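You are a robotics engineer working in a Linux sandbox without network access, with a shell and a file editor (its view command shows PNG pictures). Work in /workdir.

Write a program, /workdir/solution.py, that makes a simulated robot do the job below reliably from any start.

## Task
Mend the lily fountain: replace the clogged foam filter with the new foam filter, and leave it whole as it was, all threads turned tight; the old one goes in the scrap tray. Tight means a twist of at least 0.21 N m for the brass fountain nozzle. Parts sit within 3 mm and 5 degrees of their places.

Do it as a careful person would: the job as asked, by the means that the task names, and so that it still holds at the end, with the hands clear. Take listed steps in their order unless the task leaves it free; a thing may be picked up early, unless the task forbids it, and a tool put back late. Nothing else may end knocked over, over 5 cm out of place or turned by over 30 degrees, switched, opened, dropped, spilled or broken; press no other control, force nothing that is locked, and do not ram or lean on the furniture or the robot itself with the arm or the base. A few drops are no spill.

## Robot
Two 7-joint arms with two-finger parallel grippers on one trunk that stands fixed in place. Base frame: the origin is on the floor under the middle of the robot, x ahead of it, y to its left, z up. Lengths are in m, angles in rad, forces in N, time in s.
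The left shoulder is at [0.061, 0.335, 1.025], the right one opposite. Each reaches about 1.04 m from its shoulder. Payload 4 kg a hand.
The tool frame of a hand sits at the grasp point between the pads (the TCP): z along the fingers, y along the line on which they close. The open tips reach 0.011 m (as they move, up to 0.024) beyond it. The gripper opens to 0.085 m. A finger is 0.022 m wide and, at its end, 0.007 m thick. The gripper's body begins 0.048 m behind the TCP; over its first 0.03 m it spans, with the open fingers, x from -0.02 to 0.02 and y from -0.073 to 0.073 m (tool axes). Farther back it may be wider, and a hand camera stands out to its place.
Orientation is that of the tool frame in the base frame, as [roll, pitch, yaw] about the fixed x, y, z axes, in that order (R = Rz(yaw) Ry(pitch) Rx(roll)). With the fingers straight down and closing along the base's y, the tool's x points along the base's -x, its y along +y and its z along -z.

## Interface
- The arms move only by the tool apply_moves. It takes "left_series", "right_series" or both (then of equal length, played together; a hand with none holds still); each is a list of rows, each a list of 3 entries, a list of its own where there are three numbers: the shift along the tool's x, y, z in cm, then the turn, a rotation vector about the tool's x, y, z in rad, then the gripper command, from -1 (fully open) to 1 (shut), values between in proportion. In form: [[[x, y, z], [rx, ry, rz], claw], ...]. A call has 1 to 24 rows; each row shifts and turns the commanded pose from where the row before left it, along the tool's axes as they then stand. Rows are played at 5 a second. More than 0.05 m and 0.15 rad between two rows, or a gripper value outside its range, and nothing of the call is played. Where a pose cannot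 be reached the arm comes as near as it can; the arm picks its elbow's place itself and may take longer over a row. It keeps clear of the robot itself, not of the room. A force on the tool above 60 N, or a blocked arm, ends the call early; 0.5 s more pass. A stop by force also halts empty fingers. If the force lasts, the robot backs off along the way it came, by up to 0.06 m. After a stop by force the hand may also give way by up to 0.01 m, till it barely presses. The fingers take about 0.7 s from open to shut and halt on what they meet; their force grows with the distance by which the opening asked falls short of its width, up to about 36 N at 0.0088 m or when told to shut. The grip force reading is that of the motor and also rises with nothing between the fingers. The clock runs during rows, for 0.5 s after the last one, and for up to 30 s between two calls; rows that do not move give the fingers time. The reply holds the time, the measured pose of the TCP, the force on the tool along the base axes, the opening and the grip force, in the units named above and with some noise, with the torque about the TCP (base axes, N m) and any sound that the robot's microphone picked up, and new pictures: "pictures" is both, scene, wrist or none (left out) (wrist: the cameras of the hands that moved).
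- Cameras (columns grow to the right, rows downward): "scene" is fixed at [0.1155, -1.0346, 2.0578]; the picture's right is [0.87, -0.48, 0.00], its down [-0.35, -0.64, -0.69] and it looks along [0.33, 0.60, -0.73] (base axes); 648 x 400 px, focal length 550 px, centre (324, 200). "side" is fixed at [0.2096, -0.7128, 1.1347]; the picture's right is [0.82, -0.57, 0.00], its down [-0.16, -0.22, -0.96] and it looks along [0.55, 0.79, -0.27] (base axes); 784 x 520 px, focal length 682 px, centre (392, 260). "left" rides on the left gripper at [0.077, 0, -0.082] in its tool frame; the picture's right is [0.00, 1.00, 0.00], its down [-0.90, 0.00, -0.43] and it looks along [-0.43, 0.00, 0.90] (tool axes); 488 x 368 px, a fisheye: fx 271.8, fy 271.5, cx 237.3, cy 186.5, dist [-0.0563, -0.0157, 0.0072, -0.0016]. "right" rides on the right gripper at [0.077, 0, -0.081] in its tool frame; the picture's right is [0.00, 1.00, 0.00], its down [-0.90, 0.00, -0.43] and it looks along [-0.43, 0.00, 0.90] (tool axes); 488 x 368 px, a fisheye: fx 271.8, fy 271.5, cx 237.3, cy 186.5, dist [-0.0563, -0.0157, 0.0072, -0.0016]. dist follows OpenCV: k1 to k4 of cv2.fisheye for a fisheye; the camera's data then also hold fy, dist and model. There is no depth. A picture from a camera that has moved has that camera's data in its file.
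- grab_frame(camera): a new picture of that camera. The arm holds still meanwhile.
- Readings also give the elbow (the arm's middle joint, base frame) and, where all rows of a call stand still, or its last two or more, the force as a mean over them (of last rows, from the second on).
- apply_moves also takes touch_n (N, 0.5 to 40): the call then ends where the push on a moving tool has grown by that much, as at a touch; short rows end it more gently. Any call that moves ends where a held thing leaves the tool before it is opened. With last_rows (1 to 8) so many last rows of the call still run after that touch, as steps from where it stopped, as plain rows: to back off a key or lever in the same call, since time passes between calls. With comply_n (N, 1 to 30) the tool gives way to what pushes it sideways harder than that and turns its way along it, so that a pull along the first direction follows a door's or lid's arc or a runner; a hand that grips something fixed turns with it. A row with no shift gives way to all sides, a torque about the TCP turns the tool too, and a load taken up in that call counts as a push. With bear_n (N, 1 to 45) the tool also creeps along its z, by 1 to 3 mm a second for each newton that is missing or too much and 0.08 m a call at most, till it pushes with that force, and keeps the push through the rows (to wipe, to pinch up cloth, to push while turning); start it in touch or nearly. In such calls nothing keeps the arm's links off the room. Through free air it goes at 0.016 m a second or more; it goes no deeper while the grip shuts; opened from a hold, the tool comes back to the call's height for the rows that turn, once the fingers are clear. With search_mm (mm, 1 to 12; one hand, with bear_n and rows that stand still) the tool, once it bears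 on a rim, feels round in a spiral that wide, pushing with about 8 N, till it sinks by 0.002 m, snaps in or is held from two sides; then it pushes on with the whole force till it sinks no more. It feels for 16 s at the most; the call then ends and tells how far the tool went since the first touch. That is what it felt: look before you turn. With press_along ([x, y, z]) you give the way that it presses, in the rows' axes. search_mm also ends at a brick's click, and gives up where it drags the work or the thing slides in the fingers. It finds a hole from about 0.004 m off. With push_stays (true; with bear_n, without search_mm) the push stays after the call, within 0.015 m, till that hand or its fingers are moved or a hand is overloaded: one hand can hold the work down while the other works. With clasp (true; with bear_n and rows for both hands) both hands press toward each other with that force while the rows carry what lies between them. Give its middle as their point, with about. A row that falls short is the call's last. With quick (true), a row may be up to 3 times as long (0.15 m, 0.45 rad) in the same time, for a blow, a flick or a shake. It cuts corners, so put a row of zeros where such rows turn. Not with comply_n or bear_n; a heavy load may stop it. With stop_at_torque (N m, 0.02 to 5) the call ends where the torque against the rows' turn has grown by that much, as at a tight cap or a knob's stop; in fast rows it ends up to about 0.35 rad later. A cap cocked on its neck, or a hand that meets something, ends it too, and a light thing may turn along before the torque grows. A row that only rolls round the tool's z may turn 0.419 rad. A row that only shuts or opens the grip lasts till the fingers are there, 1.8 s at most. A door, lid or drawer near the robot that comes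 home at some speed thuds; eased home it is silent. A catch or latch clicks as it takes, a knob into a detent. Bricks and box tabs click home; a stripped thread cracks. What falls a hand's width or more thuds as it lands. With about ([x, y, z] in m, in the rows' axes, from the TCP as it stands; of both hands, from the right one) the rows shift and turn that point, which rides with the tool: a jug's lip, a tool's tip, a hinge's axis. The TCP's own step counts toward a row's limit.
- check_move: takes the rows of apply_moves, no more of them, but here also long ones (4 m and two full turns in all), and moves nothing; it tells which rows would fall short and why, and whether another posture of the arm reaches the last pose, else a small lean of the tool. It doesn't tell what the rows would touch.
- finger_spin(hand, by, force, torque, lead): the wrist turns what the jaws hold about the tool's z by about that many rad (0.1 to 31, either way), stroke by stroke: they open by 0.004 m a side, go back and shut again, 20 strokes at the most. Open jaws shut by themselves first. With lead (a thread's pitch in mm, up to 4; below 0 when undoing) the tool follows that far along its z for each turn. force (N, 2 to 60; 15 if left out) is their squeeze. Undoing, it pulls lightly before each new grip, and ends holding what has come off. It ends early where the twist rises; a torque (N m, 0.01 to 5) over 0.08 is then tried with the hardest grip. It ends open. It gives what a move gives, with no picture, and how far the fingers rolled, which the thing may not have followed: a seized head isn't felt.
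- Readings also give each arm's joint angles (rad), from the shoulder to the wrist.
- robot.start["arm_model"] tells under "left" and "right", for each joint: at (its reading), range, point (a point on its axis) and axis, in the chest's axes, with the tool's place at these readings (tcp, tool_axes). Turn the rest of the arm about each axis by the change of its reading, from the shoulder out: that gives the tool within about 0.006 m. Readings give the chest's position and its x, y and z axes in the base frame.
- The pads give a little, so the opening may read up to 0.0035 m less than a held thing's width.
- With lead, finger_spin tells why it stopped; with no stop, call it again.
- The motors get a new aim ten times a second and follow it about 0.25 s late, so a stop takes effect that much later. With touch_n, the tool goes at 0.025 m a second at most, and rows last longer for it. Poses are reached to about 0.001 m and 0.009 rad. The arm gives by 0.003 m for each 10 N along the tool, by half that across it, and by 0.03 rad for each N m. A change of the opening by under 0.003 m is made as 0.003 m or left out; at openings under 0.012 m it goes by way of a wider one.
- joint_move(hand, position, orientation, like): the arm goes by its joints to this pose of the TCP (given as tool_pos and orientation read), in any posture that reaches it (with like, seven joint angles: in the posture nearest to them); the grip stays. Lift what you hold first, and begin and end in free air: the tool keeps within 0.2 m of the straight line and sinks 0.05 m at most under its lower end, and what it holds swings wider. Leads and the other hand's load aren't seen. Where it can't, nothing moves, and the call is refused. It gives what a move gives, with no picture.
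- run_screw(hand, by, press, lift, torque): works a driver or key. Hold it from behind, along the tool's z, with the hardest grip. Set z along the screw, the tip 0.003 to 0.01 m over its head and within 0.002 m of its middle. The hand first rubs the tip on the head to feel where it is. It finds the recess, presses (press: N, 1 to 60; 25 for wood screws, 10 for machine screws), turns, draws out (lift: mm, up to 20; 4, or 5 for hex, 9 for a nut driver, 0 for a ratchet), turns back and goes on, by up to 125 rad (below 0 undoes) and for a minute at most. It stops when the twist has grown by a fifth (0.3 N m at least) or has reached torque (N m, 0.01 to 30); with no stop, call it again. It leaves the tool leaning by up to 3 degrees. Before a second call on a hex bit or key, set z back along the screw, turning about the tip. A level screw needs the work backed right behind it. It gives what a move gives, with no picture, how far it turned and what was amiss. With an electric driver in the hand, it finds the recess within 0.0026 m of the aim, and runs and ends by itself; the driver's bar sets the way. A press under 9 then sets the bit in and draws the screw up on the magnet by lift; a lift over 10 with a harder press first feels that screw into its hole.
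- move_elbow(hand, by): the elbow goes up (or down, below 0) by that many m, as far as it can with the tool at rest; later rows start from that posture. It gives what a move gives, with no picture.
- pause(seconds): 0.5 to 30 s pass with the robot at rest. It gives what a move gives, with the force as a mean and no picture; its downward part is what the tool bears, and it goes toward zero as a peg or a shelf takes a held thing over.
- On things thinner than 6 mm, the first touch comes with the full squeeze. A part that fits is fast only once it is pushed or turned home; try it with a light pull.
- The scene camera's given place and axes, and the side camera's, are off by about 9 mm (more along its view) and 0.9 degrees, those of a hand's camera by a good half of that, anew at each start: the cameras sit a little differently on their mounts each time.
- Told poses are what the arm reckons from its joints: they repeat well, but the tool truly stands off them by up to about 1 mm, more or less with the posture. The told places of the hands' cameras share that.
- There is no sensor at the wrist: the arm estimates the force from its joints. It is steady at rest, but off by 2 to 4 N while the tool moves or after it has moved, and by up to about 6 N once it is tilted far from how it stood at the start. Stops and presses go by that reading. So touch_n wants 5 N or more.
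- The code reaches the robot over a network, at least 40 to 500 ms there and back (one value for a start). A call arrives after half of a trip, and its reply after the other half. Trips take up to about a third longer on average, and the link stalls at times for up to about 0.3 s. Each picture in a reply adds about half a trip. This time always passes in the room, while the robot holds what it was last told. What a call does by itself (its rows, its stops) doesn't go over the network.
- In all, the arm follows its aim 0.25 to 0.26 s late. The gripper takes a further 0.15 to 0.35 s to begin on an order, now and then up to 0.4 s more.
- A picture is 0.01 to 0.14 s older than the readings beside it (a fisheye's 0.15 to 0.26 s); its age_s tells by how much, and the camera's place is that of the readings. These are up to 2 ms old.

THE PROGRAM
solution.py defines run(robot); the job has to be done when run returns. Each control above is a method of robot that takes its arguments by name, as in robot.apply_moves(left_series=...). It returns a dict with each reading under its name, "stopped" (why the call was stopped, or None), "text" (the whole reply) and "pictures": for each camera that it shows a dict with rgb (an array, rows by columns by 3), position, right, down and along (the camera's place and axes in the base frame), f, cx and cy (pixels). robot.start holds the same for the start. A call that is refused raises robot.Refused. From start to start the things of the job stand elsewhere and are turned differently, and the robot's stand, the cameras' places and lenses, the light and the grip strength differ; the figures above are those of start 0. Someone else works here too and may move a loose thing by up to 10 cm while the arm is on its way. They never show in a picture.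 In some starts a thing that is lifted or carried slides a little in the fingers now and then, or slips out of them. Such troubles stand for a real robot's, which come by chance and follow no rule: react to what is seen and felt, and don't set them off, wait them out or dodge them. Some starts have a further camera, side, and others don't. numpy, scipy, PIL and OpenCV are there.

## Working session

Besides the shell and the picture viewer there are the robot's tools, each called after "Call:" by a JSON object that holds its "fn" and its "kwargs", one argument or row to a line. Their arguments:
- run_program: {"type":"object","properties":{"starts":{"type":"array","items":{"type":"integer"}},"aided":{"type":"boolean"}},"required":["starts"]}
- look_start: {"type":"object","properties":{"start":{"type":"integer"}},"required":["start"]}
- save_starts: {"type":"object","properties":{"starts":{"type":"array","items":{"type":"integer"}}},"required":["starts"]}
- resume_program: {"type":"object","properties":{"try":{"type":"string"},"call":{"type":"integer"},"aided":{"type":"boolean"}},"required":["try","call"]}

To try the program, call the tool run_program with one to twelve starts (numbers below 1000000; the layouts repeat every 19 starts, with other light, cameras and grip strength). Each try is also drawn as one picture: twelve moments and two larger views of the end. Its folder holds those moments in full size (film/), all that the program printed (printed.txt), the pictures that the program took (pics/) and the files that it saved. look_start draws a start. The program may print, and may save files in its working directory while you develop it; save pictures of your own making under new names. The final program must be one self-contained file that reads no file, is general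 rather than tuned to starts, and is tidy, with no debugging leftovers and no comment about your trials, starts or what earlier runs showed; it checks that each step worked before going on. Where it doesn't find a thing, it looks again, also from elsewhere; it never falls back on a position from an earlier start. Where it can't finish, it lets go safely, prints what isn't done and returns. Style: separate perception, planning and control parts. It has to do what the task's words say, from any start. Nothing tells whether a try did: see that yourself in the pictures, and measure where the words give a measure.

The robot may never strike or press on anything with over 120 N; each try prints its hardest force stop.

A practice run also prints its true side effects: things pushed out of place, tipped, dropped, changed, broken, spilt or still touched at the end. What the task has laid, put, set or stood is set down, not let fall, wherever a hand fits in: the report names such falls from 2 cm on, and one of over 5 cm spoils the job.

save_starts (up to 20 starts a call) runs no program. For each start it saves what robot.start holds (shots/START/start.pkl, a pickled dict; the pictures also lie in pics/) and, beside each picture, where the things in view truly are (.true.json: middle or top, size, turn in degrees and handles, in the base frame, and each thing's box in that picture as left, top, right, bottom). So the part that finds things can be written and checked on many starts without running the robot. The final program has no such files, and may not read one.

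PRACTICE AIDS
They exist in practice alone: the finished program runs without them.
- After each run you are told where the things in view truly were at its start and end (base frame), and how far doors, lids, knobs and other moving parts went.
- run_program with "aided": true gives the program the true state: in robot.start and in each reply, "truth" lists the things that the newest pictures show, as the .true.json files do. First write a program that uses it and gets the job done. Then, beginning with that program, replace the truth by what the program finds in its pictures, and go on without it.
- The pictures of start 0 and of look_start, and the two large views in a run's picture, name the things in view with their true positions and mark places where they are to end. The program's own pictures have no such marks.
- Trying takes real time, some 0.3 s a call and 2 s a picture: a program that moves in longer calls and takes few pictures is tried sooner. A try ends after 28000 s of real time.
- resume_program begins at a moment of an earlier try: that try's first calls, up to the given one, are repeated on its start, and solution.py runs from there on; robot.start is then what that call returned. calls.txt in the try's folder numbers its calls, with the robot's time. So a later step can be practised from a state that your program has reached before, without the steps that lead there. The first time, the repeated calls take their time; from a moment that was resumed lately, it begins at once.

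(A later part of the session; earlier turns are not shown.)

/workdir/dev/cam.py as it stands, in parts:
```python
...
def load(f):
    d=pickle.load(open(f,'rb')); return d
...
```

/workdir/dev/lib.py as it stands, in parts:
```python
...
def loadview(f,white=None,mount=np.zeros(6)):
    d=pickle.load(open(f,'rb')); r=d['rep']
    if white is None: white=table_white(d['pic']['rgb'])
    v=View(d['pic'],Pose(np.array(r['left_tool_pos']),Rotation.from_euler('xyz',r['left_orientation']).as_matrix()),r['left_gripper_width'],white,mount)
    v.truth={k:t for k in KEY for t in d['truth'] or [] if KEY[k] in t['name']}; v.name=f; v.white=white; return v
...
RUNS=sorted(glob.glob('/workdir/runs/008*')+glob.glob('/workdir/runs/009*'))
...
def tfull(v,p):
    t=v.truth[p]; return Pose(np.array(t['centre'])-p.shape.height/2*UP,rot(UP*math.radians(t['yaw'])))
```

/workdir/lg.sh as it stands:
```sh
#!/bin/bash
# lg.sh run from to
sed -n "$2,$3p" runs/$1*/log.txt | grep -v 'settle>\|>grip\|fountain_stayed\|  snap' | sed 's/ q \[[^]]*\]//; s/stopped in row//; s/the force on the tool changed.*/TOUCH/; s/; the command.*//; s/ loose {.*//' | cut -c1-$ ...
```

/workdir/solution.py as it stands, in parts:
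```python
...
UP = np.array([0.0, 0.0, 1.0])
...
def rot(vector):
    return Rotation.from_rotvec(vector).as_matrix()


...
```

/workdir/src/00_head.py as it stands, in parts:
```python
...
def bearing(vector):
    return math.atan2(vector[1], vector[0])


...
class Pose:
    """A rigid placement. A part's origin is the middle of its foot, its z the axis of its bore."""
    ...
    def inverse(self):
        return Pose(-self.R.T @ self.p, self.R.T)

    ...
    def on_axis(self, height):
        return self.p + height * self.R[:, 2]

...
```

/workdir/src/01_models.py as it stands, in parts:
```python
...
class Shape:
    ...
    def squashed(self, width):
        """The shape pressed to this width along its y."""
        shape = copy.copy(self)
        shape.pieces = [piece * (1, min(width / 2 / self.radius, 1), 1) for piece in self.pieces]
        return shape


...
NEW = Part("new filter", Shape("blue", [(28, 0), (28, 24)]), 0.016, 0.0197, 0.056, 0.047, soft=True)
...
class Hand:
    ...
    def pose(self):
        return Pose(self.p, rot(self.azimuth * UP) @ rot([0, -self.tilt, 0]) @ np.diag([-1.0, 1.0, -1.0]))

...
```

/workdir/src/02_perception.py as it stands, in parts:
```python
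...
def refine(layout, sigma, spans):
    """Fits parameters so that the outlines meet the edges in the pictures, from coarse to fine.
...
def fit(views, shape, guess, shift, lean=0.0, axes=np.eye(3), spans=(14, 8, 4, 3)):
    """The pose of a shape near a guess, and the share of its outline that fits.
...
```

```bash
cd /workdir; ./lg.sh 012_start1 179 386 190; ls runs/012_start1 | head -5; python3 - <<'E'
import pickle,glob
f=sorted(glob.glob('/workdir/runs/012_start1/snap_*'))[30]; d=pickle.load(open(f,'rb')); print(f); print(d['truth'][0])
E
```

```text
#151 236s travel>follow 16 [0.6278, 0.1607, 0.8401] F [-0.4, 1.3, 2.3] w 0.07 0.1 
     fit in seat_error: sup 0.73 d [ 0.  -0.2  0.6]
  =seat_error clogged filter 0.6 [0.634, 0.161, 0.768]
#154 238s slide_off>follow 1 [0.6291, 0.1595, 0.8199] F [-0.5, -0.1, 1.3] w 0.07 0.0 
#155 240s lower>shift 8 8 [0.6286, 0.161, 0.7803] F [0.9, 1.3, 2.2] w 0.07 0.0 
#162 249s slide_off>shift 9 [0.6294, 0.16, 0.9452] F [-0.6, 0.6, 1.8] w 0.0539 21.5 
     fit in check_load: sup 0.93 d [1.2 0.  0.1]
  =check_load clogged filter held [12.2 -0.1 21.9] tilt 0.75 err [ 1.3  0.7 -0.2] lean 0/0
  =step STEP call 164 hold clogged filter stack []
#165 253s travel>follow 11 [0.6148, -0.0839, 0.9237] F [-1.4, -0.1, -0.1] w 0.0539 21.1 
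  =locate_tray [612.5 -85.  739.5] [ 1.5 -2.  -4.5]
     fit in check_load: sup 1.00 d [ 0.4 -0.2  0.2]
  =check_load clogged filter held [11.8 -0.2 21.7] tilt 0.75 err [ 0.9 -0.1 -1.1] lean 38/37
#170 258s travel>follow 7 [0.6066, -0.0832, 0.7818] F [-0.8, 0.9, 3.2] w 0.0539 21.4 
     fit in check_load: sup 0.98 d [ 0.1  0.3 -1. ]
  =check_load clogged filter held [12.4  0.1 22.4] tilt 0.75 err [ 1.4 -0.1 -0.6] lean 0/0
#173 260s set_down>follow 1 [0.6057, -0.0834, 0.7785] F [0.0, 1.1, 3.4] w 0.0539 20.9 
#174 262s lower>shift 4 5 [0.6059, -0.0837, 0.768] F [-1.3, 0.8, 3.6] w 0.0539 21.3 
#176 264s set_down>shift 4 [0.6054, -0.0835, 0.8264] F [0.5, 2.3, 0.5] w 0.0636 0.1 
     fit in set_down: sup 0.80 d [-0.2  0.3  0.2]
  =record clogged filter [611.9 -84.6 743.4] err [ 0.9  0.5 -0.6] lean 0/0
#179 268s travel>follow 8 [0.6166, -0.0852, 0.9229] F [-1.1, 0.7, -1.6] w 0.0631 0.2 
  =locate_tray [612.5 -80.  739.5] [ 1.5  3.  -4.5]
  =step STEP call 181 hold None stack []
#183 276s travel>follow 21 [0.6706, 0.3687, 0.8252] F [-0.5, -0.5, -0.3] w 0.0704 0.1 
     fit in still_there: sup 1.00 d [ 1.3 -0.   0. ]
  =still_there new filter True err [ 0.4  0.3 -0.3] lean 0/0
#186 279s pick_up>follow 1 [0.6715, 0.3692, 0.8047] F [-2.6, 0.1, 2.2] w 0.0704 0.0 
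#187 282s lower>shift 10 7 [0.6718, 0.369, 0.7654] F [-1.1, 1.5, 2.1] w 0.0704 0.1 
     fit in still_there: sup 0.99 d [-0.3  0.1  0. ]
  =still_there new filter True err [ 0.1  0.4 -0.3] lean 0/0
#191 286s pick_up>shift 2 [0.6714, 0.3691, 0.7798] F [-0.4, 0.3, 0.7] w 0.0484 3.6 
     fit in check_load: sup 0.82 d [10.5  5.5 -2.5]
  =check_load new filter held [ 7.4 -0.4 32.5] tilt 0.68 err [ 9.6  4.7 -3. ] lean 4/0
  =step STEP call 193 hold new filter stack []
#194 290s travel>follow 14 [0.6195, 0.1583, 0.9462] F [-1.2, -0.1, 1.6] w 0.0484 2.5 
     fit in check_load: sup 1.00 d [ 3.9  0.3 -1.1]
  =check_load new filter held [ 5.  -0.7 35.9] tilt 0.66 err [13.9  2.  -4.8] lean 1/4
#199 296s lower>shift 24 6 [0.6162, 0.1596, 0.9095] F [-0.4, 1.3, 0.9] w 0.048 1.9  10 : TOUCH
#200 298s lower>shift 24 10 [0.6164, 0.1588, 0.8979] F [-0.8, -0.2, 1.6] w 0.048 2.0  5 : TOUCH
#201 303s lower>shift 23 14 [0.6161, 0.1596, 0.7844] F [-0.9, -0.1, 0.6] w 0.0473 0.1 
#203 306s put_on>shift 4 [0.6159, 0.1596, 0.8439] F [-1.2, 0.4, -1.3] w 0.0704 0.0 
#204 307s travel>follow 5 [0.6286, 0.16, 0.8405] F [-0.4, 0.2, 2.2] w 0.0704 0.0 
     fit in seat_error: sup 0.00 d [0. 0. 0.]
  =seat_error new filter None [0.627, 0.161, 0.896]
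  !step Failure("the new filter doesn't sit right")
#207 310s travel>follow 4 [0.6293, 0.1599, 0.8406] F [0.6, 1.6, 2.5] w 0.0704 0.0 
     fit in seat_error: sup 0.00 d [0. 0. 0.]
  =seat_error new filter None [0.627, 0.161, 0.896]
  =step STEP call 209 hold None stack []
#210 315s travel>follow 14 [0.4998, 0.3601, 1.0804] F [-0.6, 0.3, 1.2] w 0.0704 0.2 
#213 319s travel>follow 9 [0.4915, 0.12, 1.0893] F [-0.4, 0.6, 1.8] w 0.0704 0.1 
#216 322s travel>follow 8 [0.4508, -0.1199, 1.0792] F [-1.4, -0.1, 0.4] w 0.0704 0.0 
     find_part in search: sup 0.97 
#219 328s travel>follow 11 [0.6456, 0.1605, 1.0373] F [0.4, 1.4, -0.5] w 0.0704 0.1 
#222 333s travel>follow 14 [0.6334, 0.1773, 1.0377] F [-0.8, 1.1, -0.7] w 0.0704 0.1 
     find_part in inspect: sup 0.99 
  =inspect new filter True guess err [0.4 0.2 0. ] lean 62/62 final err [ 0.6  0.3 -0. ] lean 61/62
  =record new filter [638.1 162.1 890.2] err [ 0.6  0.3 -0. ] lean 61/62
  =step STEP call 224 hold None stack []
#225 340s travel>follow 22 [0.6139, 0.1601, 0.9787] F [-1.4, -0.1, 0.6] w 0.0704 0.0 
     fit in still_there: sup 1.00 d [-0.2 -0.4  0.1]
  =still_there new filter True err [ 0.4 -0.   0. ] lean 61/62
#228 342s pick_up>follow 1 [0.6141, 0.1601, 0.9596] F [-1.7, 0.9, 0.6] w 0.0704 0.0 
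#229 344s lower>shift 11 7 [0.6144, 0.1602, 0.9176] F [-0.7, -0.2, -0.2] w 0.0704 0.1 
     fit in still_there: sup 0.97 d [ 0.4 -0.5  0.3]
  =still_there new filter True err [ 0.7 -0.5  0.2] lean 62/62
#233 348s pick_up>shift 2 [0.6134, 0.1602, 0.9331] F [-2.3, 2.0, -1.5] w 0.048 1.5 
     fit in check_load: sup 0.94 d [ -5.   -0.5 -13.3]
  =check_load new filter held [13.4  0.3 43.4] tilt 0.87 err [ -4.7   0.9 -12.1] lean 57/61
#236 356s travel>follow 24 [0.538, 0.0852, 0.8546] F [-1.0, 0.1, 0.8] w 0.048 1.5 
#237 359s travel>follow 14 [0.4964, 0.0438, 0.792] F [0.0, 1.6, 1.4] w 0.048 2.6 
     fit in check_load: sup 0.99 d [ 2.5 -0.5 -0.6]
  =check_load new filter held [12.3  0.1 45.7] tilt 0.87 err [15.7 -2.2 -3.4] lean 1/4
#240 361s set_down>follow 1 [0.4931, 0.044, 0.7891] F [-0.1, 0.8, 2.1] w 0.048 2.3 
#241 363s lower>shift 4 5 [0.4931, 0.0434, 0.7769] F [-0.3, 2.0, 4.0] w 0.048 1.6 
#243 365s set_down>shift 3 [0.4919, 0.0437, 0.8366] F [0.0, 2.5, 0.8] w 0.0627 0.0 
     fit in set_down: sup 1.00 d [-14.7   2.2   1.4]
  =record new filter [505.1  42.2 739.3] err [ 1.   0.2 -0.7] lean 0/0
  =step STEP call 245 hold None stack []
#247 369s travel>follow 2 [0.5002, 0.0421, 0.8245] F [-0.7, 0.9, 2.9] w 0.07 0.1 
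     fit in still_there: sup 1.00 d [-0.3 -0.2  0. ]
  =still_there new filter True err [ 0.8  0.  -0.5] lean 0/0
#250 371s pick_up>follow 1 [0.4998, 0.0426, 0.8049] F [-1.1, 1.2, 0.6] w 0.07 0.1 
#251 374s lower>shift 11 7 [0.5003, 0.0428, 0.7642] F [-1.9, 2.1, 3.0] w 0.07 0.2 
     fit in still_there: sup 0.98 d [-0.  -0.1  0. ]
  =still_there new filter True err [ 0.8 -0.  -0.5] lean 0/0
#255 377s pick_up>shift 2 [0.4992, 0.0431, 0.7795] F [1.5, 2.1, 1.1] w 0.0475 2.5 
     fit in check_load: sup 0.91 d [10.7 -1.8 -2.7]
  =check_load new filter held [ 7.8 -0.2 31.3] tilt 0.69 err [10.2 -1.3 -2.7] lean 3/0
  =step STEP call 257 hold new filter stack []
#258 382s travel>follow 13 [0.6201, 0.1599, 0.9444] F [-0.7, 0.3, 2.5] w 0.0475 2.4 
     fit in check_load: sup 0.89 d [ 3.1  0.  -0.8]
  =check_load new filter held [ 5.9 -0.7 33.8] tilt 0.68 err [13.6  1.6 -4.5] lean 0/3
#264 388s lower>shift 24 6 [0.6175, 0.1588, 0.9075] F [1.8, 0.8, 4.1] w 0.0475 2.5  9 : the held thing left the tool
  !step Lost()
#266 392s travel>follow 11 [0.4993, 0.3594, 1.0803] F [-1.2, 1.2, 0.5] w 0.0704 0.1 
#269 396s travel>follow 8 [0.49, 0.1198, 1.0895] F [-0.6, 0.3, -1.0] w 0.0704 0.1 
#272 399s travel>follow 8 [0.4494, -0.1205, 1.079] F [-0.5, 0.8, 0.5] w 0.0704 0.0 
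     find_part in search: sup 0.77 
#275 405s travel>follow 13 [0.6475, 0.1573, 0.9278] F [-0.7, 2.2, 0.6] w 0.0704 0.0 
#278 410s travel>follow 14 [0.6367, 0.1737, 0.9278] F [-0.7, 1.0, 1.0] w 0.0704 0.1 
#281 414s travel>follow 14 [0.6172, 0.1699, 0.9276] F [-1.0, -0.2, 0.7] w 0.0704 0.1 
     find_part in inspect: sup 0.85 
  =inspect new filter True guess err [-0.   1.  -0.4] lean 29/28 final err [-0.1  1.1  0. ] lean 28/28
  =record new filter [634.1 161.7 775.4] err [-0.1  1.1  0. ] lean 28/28
  =step STEP call 283 hold None stack []
#284 422s travel>follow 20 [0.6196, 0.1492, 0.8721] F [-1.0, -0.6, 1.6] w 0.0704 0.0 
     fit in still_there: sup 0.82 d [ 0.1 -0.2 -0.3]
  =still_there new filter True err [-0.1  0.9 -0.3] lean 28/28
#287 424s pick_up>follow 1 [0.6193, 0.1483, 0.851] F [-1.3, 0.6, 1.2] w 0.0704 0.0 
#288 426s lower>shift 10 7 [0.6189, 0.149, 0.8128] F [0.5, -1.4, 2.6] w 0.0704 0.1 
     fit in still_there: sup 0.87 d [-0.  -0.3 -0.2]
  =still_there new filter True err [-0.1  0.7 -0.5] lean 28/28
#292 430s pick_up>shift 2 [0.6188, 0.149, 0.8279] F [-2.2, 0.4, -0.1] w 0.046 0.1 
     fit in check_load: sup 0.92 d [ -0.3  -0.7 -12.1]
  =check_load new filter held [ 8.9 -0.3 55.8] tilt 0.05 err [ 0.1  0.9 -0.3] lean 27/27
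#295 435s travel>follow 17 [0.5244, 0.0437, 0.8103] F [-1.0, -0.1, -0.4] w 0.046 0.0 
     fit in check_load: sup 0.00 d [0. 0. 0.]
  !check_load Lost()
  !step Lost()
#299 442s travel>follow 14 [0.5005, 0.3601, 1.0782] F [-2.2, 0.7, 1.9] w 0.07 0.1 
#302 446s travel>follow 9 [0.4895, 0.1207, 1.0904] F [-2.0, 0.2, 0.4] w 0.07 0.1 
#305 450s travel>follow 8 [0.449, -0.1203, 1.0798] F [-1.2, 1.5, 0.0] w 0.07 0.0 
     find_part in search: sup 0.75 
#308 456s travel>follow 13 [0.6482, 0.1583, 0.9295] F [-1.5, 2.5, -0.1] w 0.07 0.0 
#311 460s travel>follow 14 [0.6355, 0.1744, 0.9294] F [-0.2, 0.0, -1.6] w 0.07 0.0 
#314 465s travel>follow 15 [0.6159, 0.1708, 0.9285] F [-0.6, 0.3, -0.5] w 0.07 0.0 
     find_part in inspect: sup 0.70 
  =inspect new filter True guess err [-0.6  1.4  0.4] lean 72/27 final err [-0.6  0.5 -1.5] lean 4/27
  =record new filter [630.1 157.1 772.5] err [-0.6  0.5 -1.5] lean 4/27
  =step STEP call 316 hold None stack ['new f']
calls.txt
film
film.png
log.txt
pics
/workdir/runs/012_start1/snap_031_look_past_load_left.pkl
{'name': 'fountain basin', 'centre': [0.634, 0.161, 0.826], 'size': [0.202, 0.202, 0.171], 'yaw': -126.0, 'tilt': 0, 'foot_top_z': [0.74, 0.911]}
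```

```bash
cd /workdir; sed -n '70,104p' runs/012_start1/log.txt | cut -c1-200; cat runs/012_start3/printed.txt; grep -n 'STEP' runs/012_start3/log.txt | tail -1 | cut -c1-400
```

```text
#72 121s unscrew>shift 2 [0.6339, 0.1613, 0.9405] F [-0.5, 0.2, -0.4] w 0.0279 35.5 q [ 0.7  0.9  1.1  1.1 -0.8  1.5 -1.8] 
  =step STEP call 72 hold nozzle stack ['clogg', 'pump ', 'large', 'small'] loose {'new f': [675.0, 371.0, 740.0]}
#73 125s travel>follow 13 [0.7397, 0.2801, 0.7792] F [-1.5, 0.2, -0.3] w 0.0279 35.9 q [ 0.3  1.3  0.9  0.8 -0.9  1.4 -1.2] 
   snap 12 check_load
     fit in check_load: sup 0.63 d [ 0.5  0.1 -0.1]
  =check_load nozzle held [-0.1  0.5 24.8] tilt 0.01 err [ 0.1  0.7 -0.5] lean 0/1
#76 127s set_down>follow 1 [0.7392, 0.2801, 0.7747] F [-0.4, 0.9, 0.7] w 0.0279 35.8 q [ 0.3  1.3  0.9  0.8 -0.9  1.4 -1.2] 
#77 129s lower>shift 5 5 [0.7394, 0.2802, 0.7648] F [-1.1, 1.1, 1.0] w 0.0279 35.6 q [ 0.3  1.3  0.9  0.8 -0.9  1.4 -1.2] stopped in row 5 : the force on the tool changed by as much as was asked; the 
#78 130s let_go>grip 1 [0.7395, 0.2802, 0.7648] F [0.3, -0.3, 0.4] w 0.0493 0.0 q [ 0.3  1.3  0.9  0.8 -0.9  1.4 -1.2] 
#79 131s set_down>shift 3 [0.7391, 0.281, 0.8243] F [-1.7, -0.2, 0.1] w 0.0488 0.0 q [ 0.3  1.2  0.9  0.7 -0.8  1.5 -1.2] 
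   snap 13 set_down
     fit in set_down: sup 0.90 d [ 0.2  0.2 -0. ]
  =record nozzle [740.1 280.1 739.9] err [ 0.1  1.1 -0.1] lean 0/0
  =step STEP call 81 hold None stack ['clogg', 'pump ', 'large', 'small'] loose {'new f': [675.0, 371.0, 740.0], 'nozzl': [740.0, 280.0, 740.0]}
#82 133s reach_over_pipe>grip 1 [0.7395, 0.2801, 0.8246] F [-1.1, -1.2, 0.1] w 0.0493 0.1 q [ 0.3  1.2  0.9  0.7 -0.8  1.5 -1.2] 
#83 136s unwind>shift 9 [0.7384, 0.2802, 0.9857] F [-1.9, 1.6, -0.7] w 0.0488 0.1 q [ 0.1  1.1  0.9  0.2 -0.8  1.9 -1.5] 
#84 148s travel>unwind [0.4596, 0.1196, 1.0901] F [-0.9, -0.3, 0.6] w 0.0493 0.1 q [ 0.1  0.3 -0.5  1.4  0.2  1.4  2.5] 
#85 150s travel>follow 9 [0.6297, 0.1599, 0.9587] F [-1.9, 0.8, 2.2] w 0.0493 0.1 q [0.6 0.5 0.1 1.9 1.2 0.4 1.5] 
   snap 14 reach_over_pipe
     fit in fountain_stayed: sup 0.35 d [-0.5  0.1  0. ]
  =fountain_stayed True [-0.2  0.2 -1. ]
     fit in seat_error: sup 0.84 d [ 0.  -0.1  0.1]
  =seat_error small dish 0.1 [0.634, 0.161, 0.879]
#88 153s slide_off>follow 1 [0.6296, 0.1608, 0.9387] F [-1.4, -0.3, 1.5] w 0.0493 0.1 q [0.6 0.5 0.1 1.9 1.3 0.4 1.4] 
#89 156s lower>shift 9 8 [0.6294, 0.1611, 0.8984] F [0.0, -1.2, 3.0] w 0.0488 0.1 q [0.7 0.6 0.2 1.9 1.5 0.3 1.1] 
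#90 157s settle>follow 1 [0.6288, 0.16, 0.8982] F [-0.1, -0.4, 3.7] w 0.0493 0.1 q [0.7 0.6 0.2 1.9 1.5 0.3 1.1] 
#91 158s close_on>grip 1 [0.6288, 0.16, 0.8985] F [-0.3, -0.2, 4.2] w 0.0275 36.3 q [0.7 0.6 0.2 1.9 1.5 0.3 1.1] 
   snap 15 check_load
     fit in check_load: sup 0.68 d [ 0.5 -0.2  0.3]
  =check_load small dish held [22.9 -0.3 32.8] tilt 0.75 err [ 0.4  0.6 -0.2] lean 0/0
#94 161s slide_off>shift 4 [0.6289, 0.1604, 0.96] F [-1.5, 0.3, 0.9] w 0.0275 36.2 q [0.6 0.5 0.1 1.9 1.2 0.4 1.5] 
   snap 16 check_load
     fit in check_load: sup 0.85 d [ 0.8  0.1 -0.1]
  =check_load small dish held [22.5 -0.3 33.4] tilt 0.73 err [ 0.8  0.8 -0. ] lean 1/0
  =step STEP call 96 hold small dish stack ['clogg', 'pump ', 'large'] loose {'new f': [675.0, 371.0, 740.0], 'nozzl': [740.0, 280.0, 740.0]}
Trying again: the hand doesn't get into the scrap tray.
Trying again: the hand doesn't get into the scrap tray.
Trying again: the hand doesn't get into the scrap tray.
Trying again: the hand doesn't get into the scrap tray.
Trying again: the hand doesn't get into the scrap tray.
Trying again: the hand doesn't get into the scrap tray.
Not done: the hand doesn't get into the scrap tray.
196:  =step STEP call 162 hold clogged filter stack [] loose {'new f': [706.0, 408.0, 739.0], 'nozzl': [580.0, 220.0, 740.0], 'small': [678.0, -40.0, 740.0], 'large': [620.0, -181.0, 740.0], 'pump ': [819.0, 259.0, 740.0]}
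```

View /workdir/runs/012_start1/film.png

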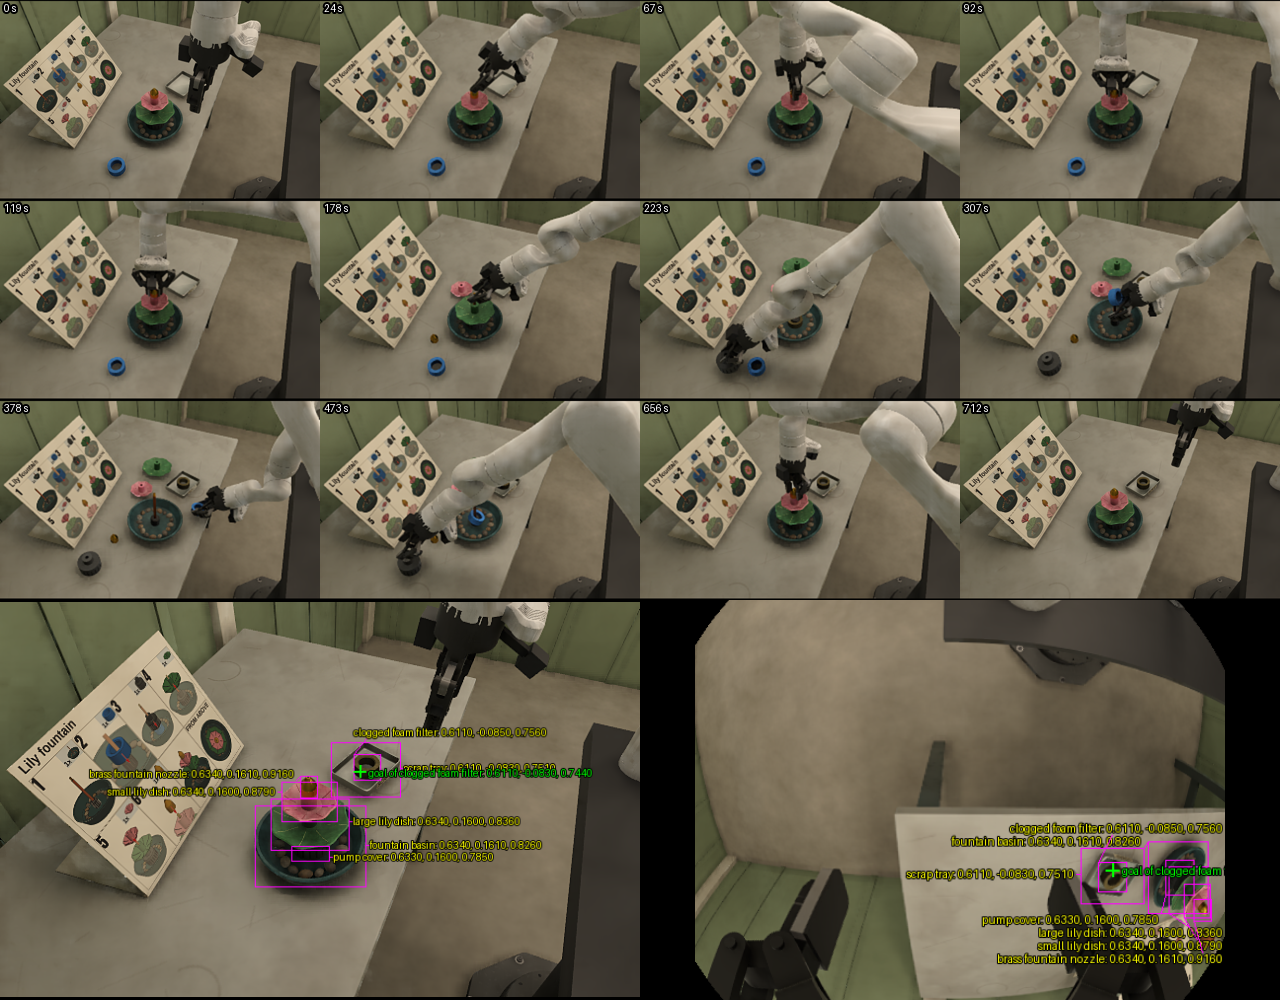

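```bash
cd /workdir; ls runs/008_start1/ | grep snap | tr '\n' ' ' | sed 's/snap_//g; s/_left.pkl//g'; echo; grep -B3 '=check_load new' runs/012_start1/log.txt | grep snap | tr '\n' ' '
```

```text
001_cal 002_cal 003_cal 004_cal 005_nozzle_on 006_nozzle_ref 007_nozzle_held 008_nozzle_low 009_nozzle_put 010_nozzle_left 011_small_high 012_small_hover 013_small_at 014_small_ref 015_small_top 016_small_low 017_small_put 018_small_left 019_large_high 020_large_hover 021_large_at 022_large_ref 023_large_top 024_large_low 025_large_put 026_large_left 027_cover_high 028_cover_hover 029_cover_at 030_cover_ref 031_cover_top 032_cover_low 033_cover_put 034_cover_left 035_old_high 036_old_hover 037_old_at 038_old_ref 039_old_top 040_old_low 041_old_put 042_old_left 043_new_hover 044_new_at 045_new_grip 046_new_pre 047_new_in 048_new_in 049_new_done 050_cover_hover 051_cover_at 052_cover_grip 053_cover_pre 054_cover_in 055_cover_in 056_cover_done 057_large_hover 058_large_at 059_large_grip 060_large_pre 061_large_in 062_large_in 063_large_done 064_small_hover 065_small_at 066_small_grip 067_small_pre 068_small_in 069_small_in 070_small_done 071_nozzle_hover 072_nozzle_at 073_nozzle_grip 074_nozzle_pre 075_nozzle_in 076_tight 077_tight 078_tight 079_end 080_end_side.pkl 
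   snap 38 check_load    snap 39 check_load    snap 49 check_load    snap 50 check_load    snap 54 check_load    snap 55 check_load    snap 64 check_load 
```

```bash
cd /workdir; cat > /tmp/t1.py <<'E'
exec(open('/workdir/dev/lib.py').read())
cal=pickle.load(open('/workdir/dev/cal3.pkl','rb'))
print(type(cal), list(cal)[:1] if isinstance(cal,dict) else cal[0])
def squash(view,shape,pose,opening):
    ratio=opening/2/shape.radius
    x,s=refine(lambda x:[(view,shape,view.pose.inverse()@Pose(pose.p,pose.R*(1,ratio+x[0],1)))],[0.03],(8,4,3))
    return 2*shape.radius*(ratio+x[0]),s
for r in RUNS:
    a=glob.glob(r+'/snap*new_grip*'); b=glob.glob(r+'/snap*new_pre*')
    if not a or not b: continue
    c=cal[r] if r in cal else cal[r.split('/')[-1]]
    white,mount=(c['white'],c['mount']) if isinstance(c,dict) else c[:2]
    v,w=loadview(a[0],white,mount),loadview(b[0],white,mount)
    az=lambda v:bearing(v.tool.R[:,1])-math.pi/2
    p=Pose(tfull(v,NEW).p,rot(az(v)*UP)); wd,s=squash(v,NEW.shape,p,v.opening); sh=NEW.shape.squashed(wd)
    out=f'{r[-11:]} open {v.opening*1000:.1f} {w.opening*1000:.1f} w {wd*1000:.1f} s {s:.2f} '
    for u in (v,w):
        g=Pose(tfull(u,NEW).p,rot(az(u)*UP))
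        q,s=fit([u],sh,g,(0.003,0.0005,0.003),(0,0.05,0),rot(az(u)*UP),(20,10,5,3))
        out+=f'| {rot(az(u)*UP).T@(q.on_axis(0.012)-g.on_axis(0.012))*1000} l {math.degrees(q.lean):.1f} s {s:.2f} '
    print(out)
E
python3 /tmp/t1.py 2>&1 | cut -c1-220
```

```text
<class 'dict'> ['/workdir/runs/008_start0']
/008_start1 open 49.3 49.3 w 47.6 s 0.21 | [-2.9 -0.2  1.8] l 1.6 s 1.00 | [-2.4 -0.4  2.4] l 0.8 s 0.86 
/008_start4 open 48.0 48.0 w 49.3 s 0.80 | [ 2.2 -1.3 -0.4] l 0.2 s 1.00 | [ 2.6 -0.9 -1.1] l 0.2 s 0.97 
009_start10 open 52.4 52.4 w 53.2 s 0.29 | [ 0.8  0.  -1. ] l 0.2 s 1.00 | [ 1.2 -0.6 -0.8] l 0.2 s 0.87 
009_start11 open 51.2 51.2 w 53.4 s 0.11 | [ 0.4  0.2 -1.5] l 0.1 s 0.99 | [ 0.6  0.1 -1.6] l 0.4 s 0.90 
009_start12 open 51.5 51.5 w 55.5 s 0.99 | [-0.5 -0.4  0.8] l 1.5 s 1.00 | [0. 0. 0.] l 0.0 s 0.00 
009_start13 open 52.5 52.5 w 52.4 s 0.69 | [-1.   0.3  0.4] l 1.0 s 0.99 | [-1.9 -0.3  1.1] l 1.1 s 0.96 
009_start15 open 51.2 51.2 w 53.3 s 0.73 | [ 1.6 -0.4 -1.1] l 0.3 s 0.99 | [ 1.9  0.1 -1.1] l 1.1 s 0.93 
/009_start3 open 52.4 52.4 w 53.1 s 0.98 | [ 0.8  0.3 -0.3] l 0.1 s 1.00 | [ 0.8 -0.1 -0.4] l 0.1 s 0.93 
/009_start7 open 52.4 52.4 w 52.1 s 0.18 | [-0.9 -0.   1.1] l 0.4 s 1.00 | [-0.8  0.4  1. ] l 0.6 s 0.94 
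/009_start8 open 52.4 52.4 w 54.7 s 0.93 | [ 3.4  0.8 -1. ] l 1.1 s 1.00 | [ 3.6  0.7 -1.3] l 1.8 s 1.00 
```

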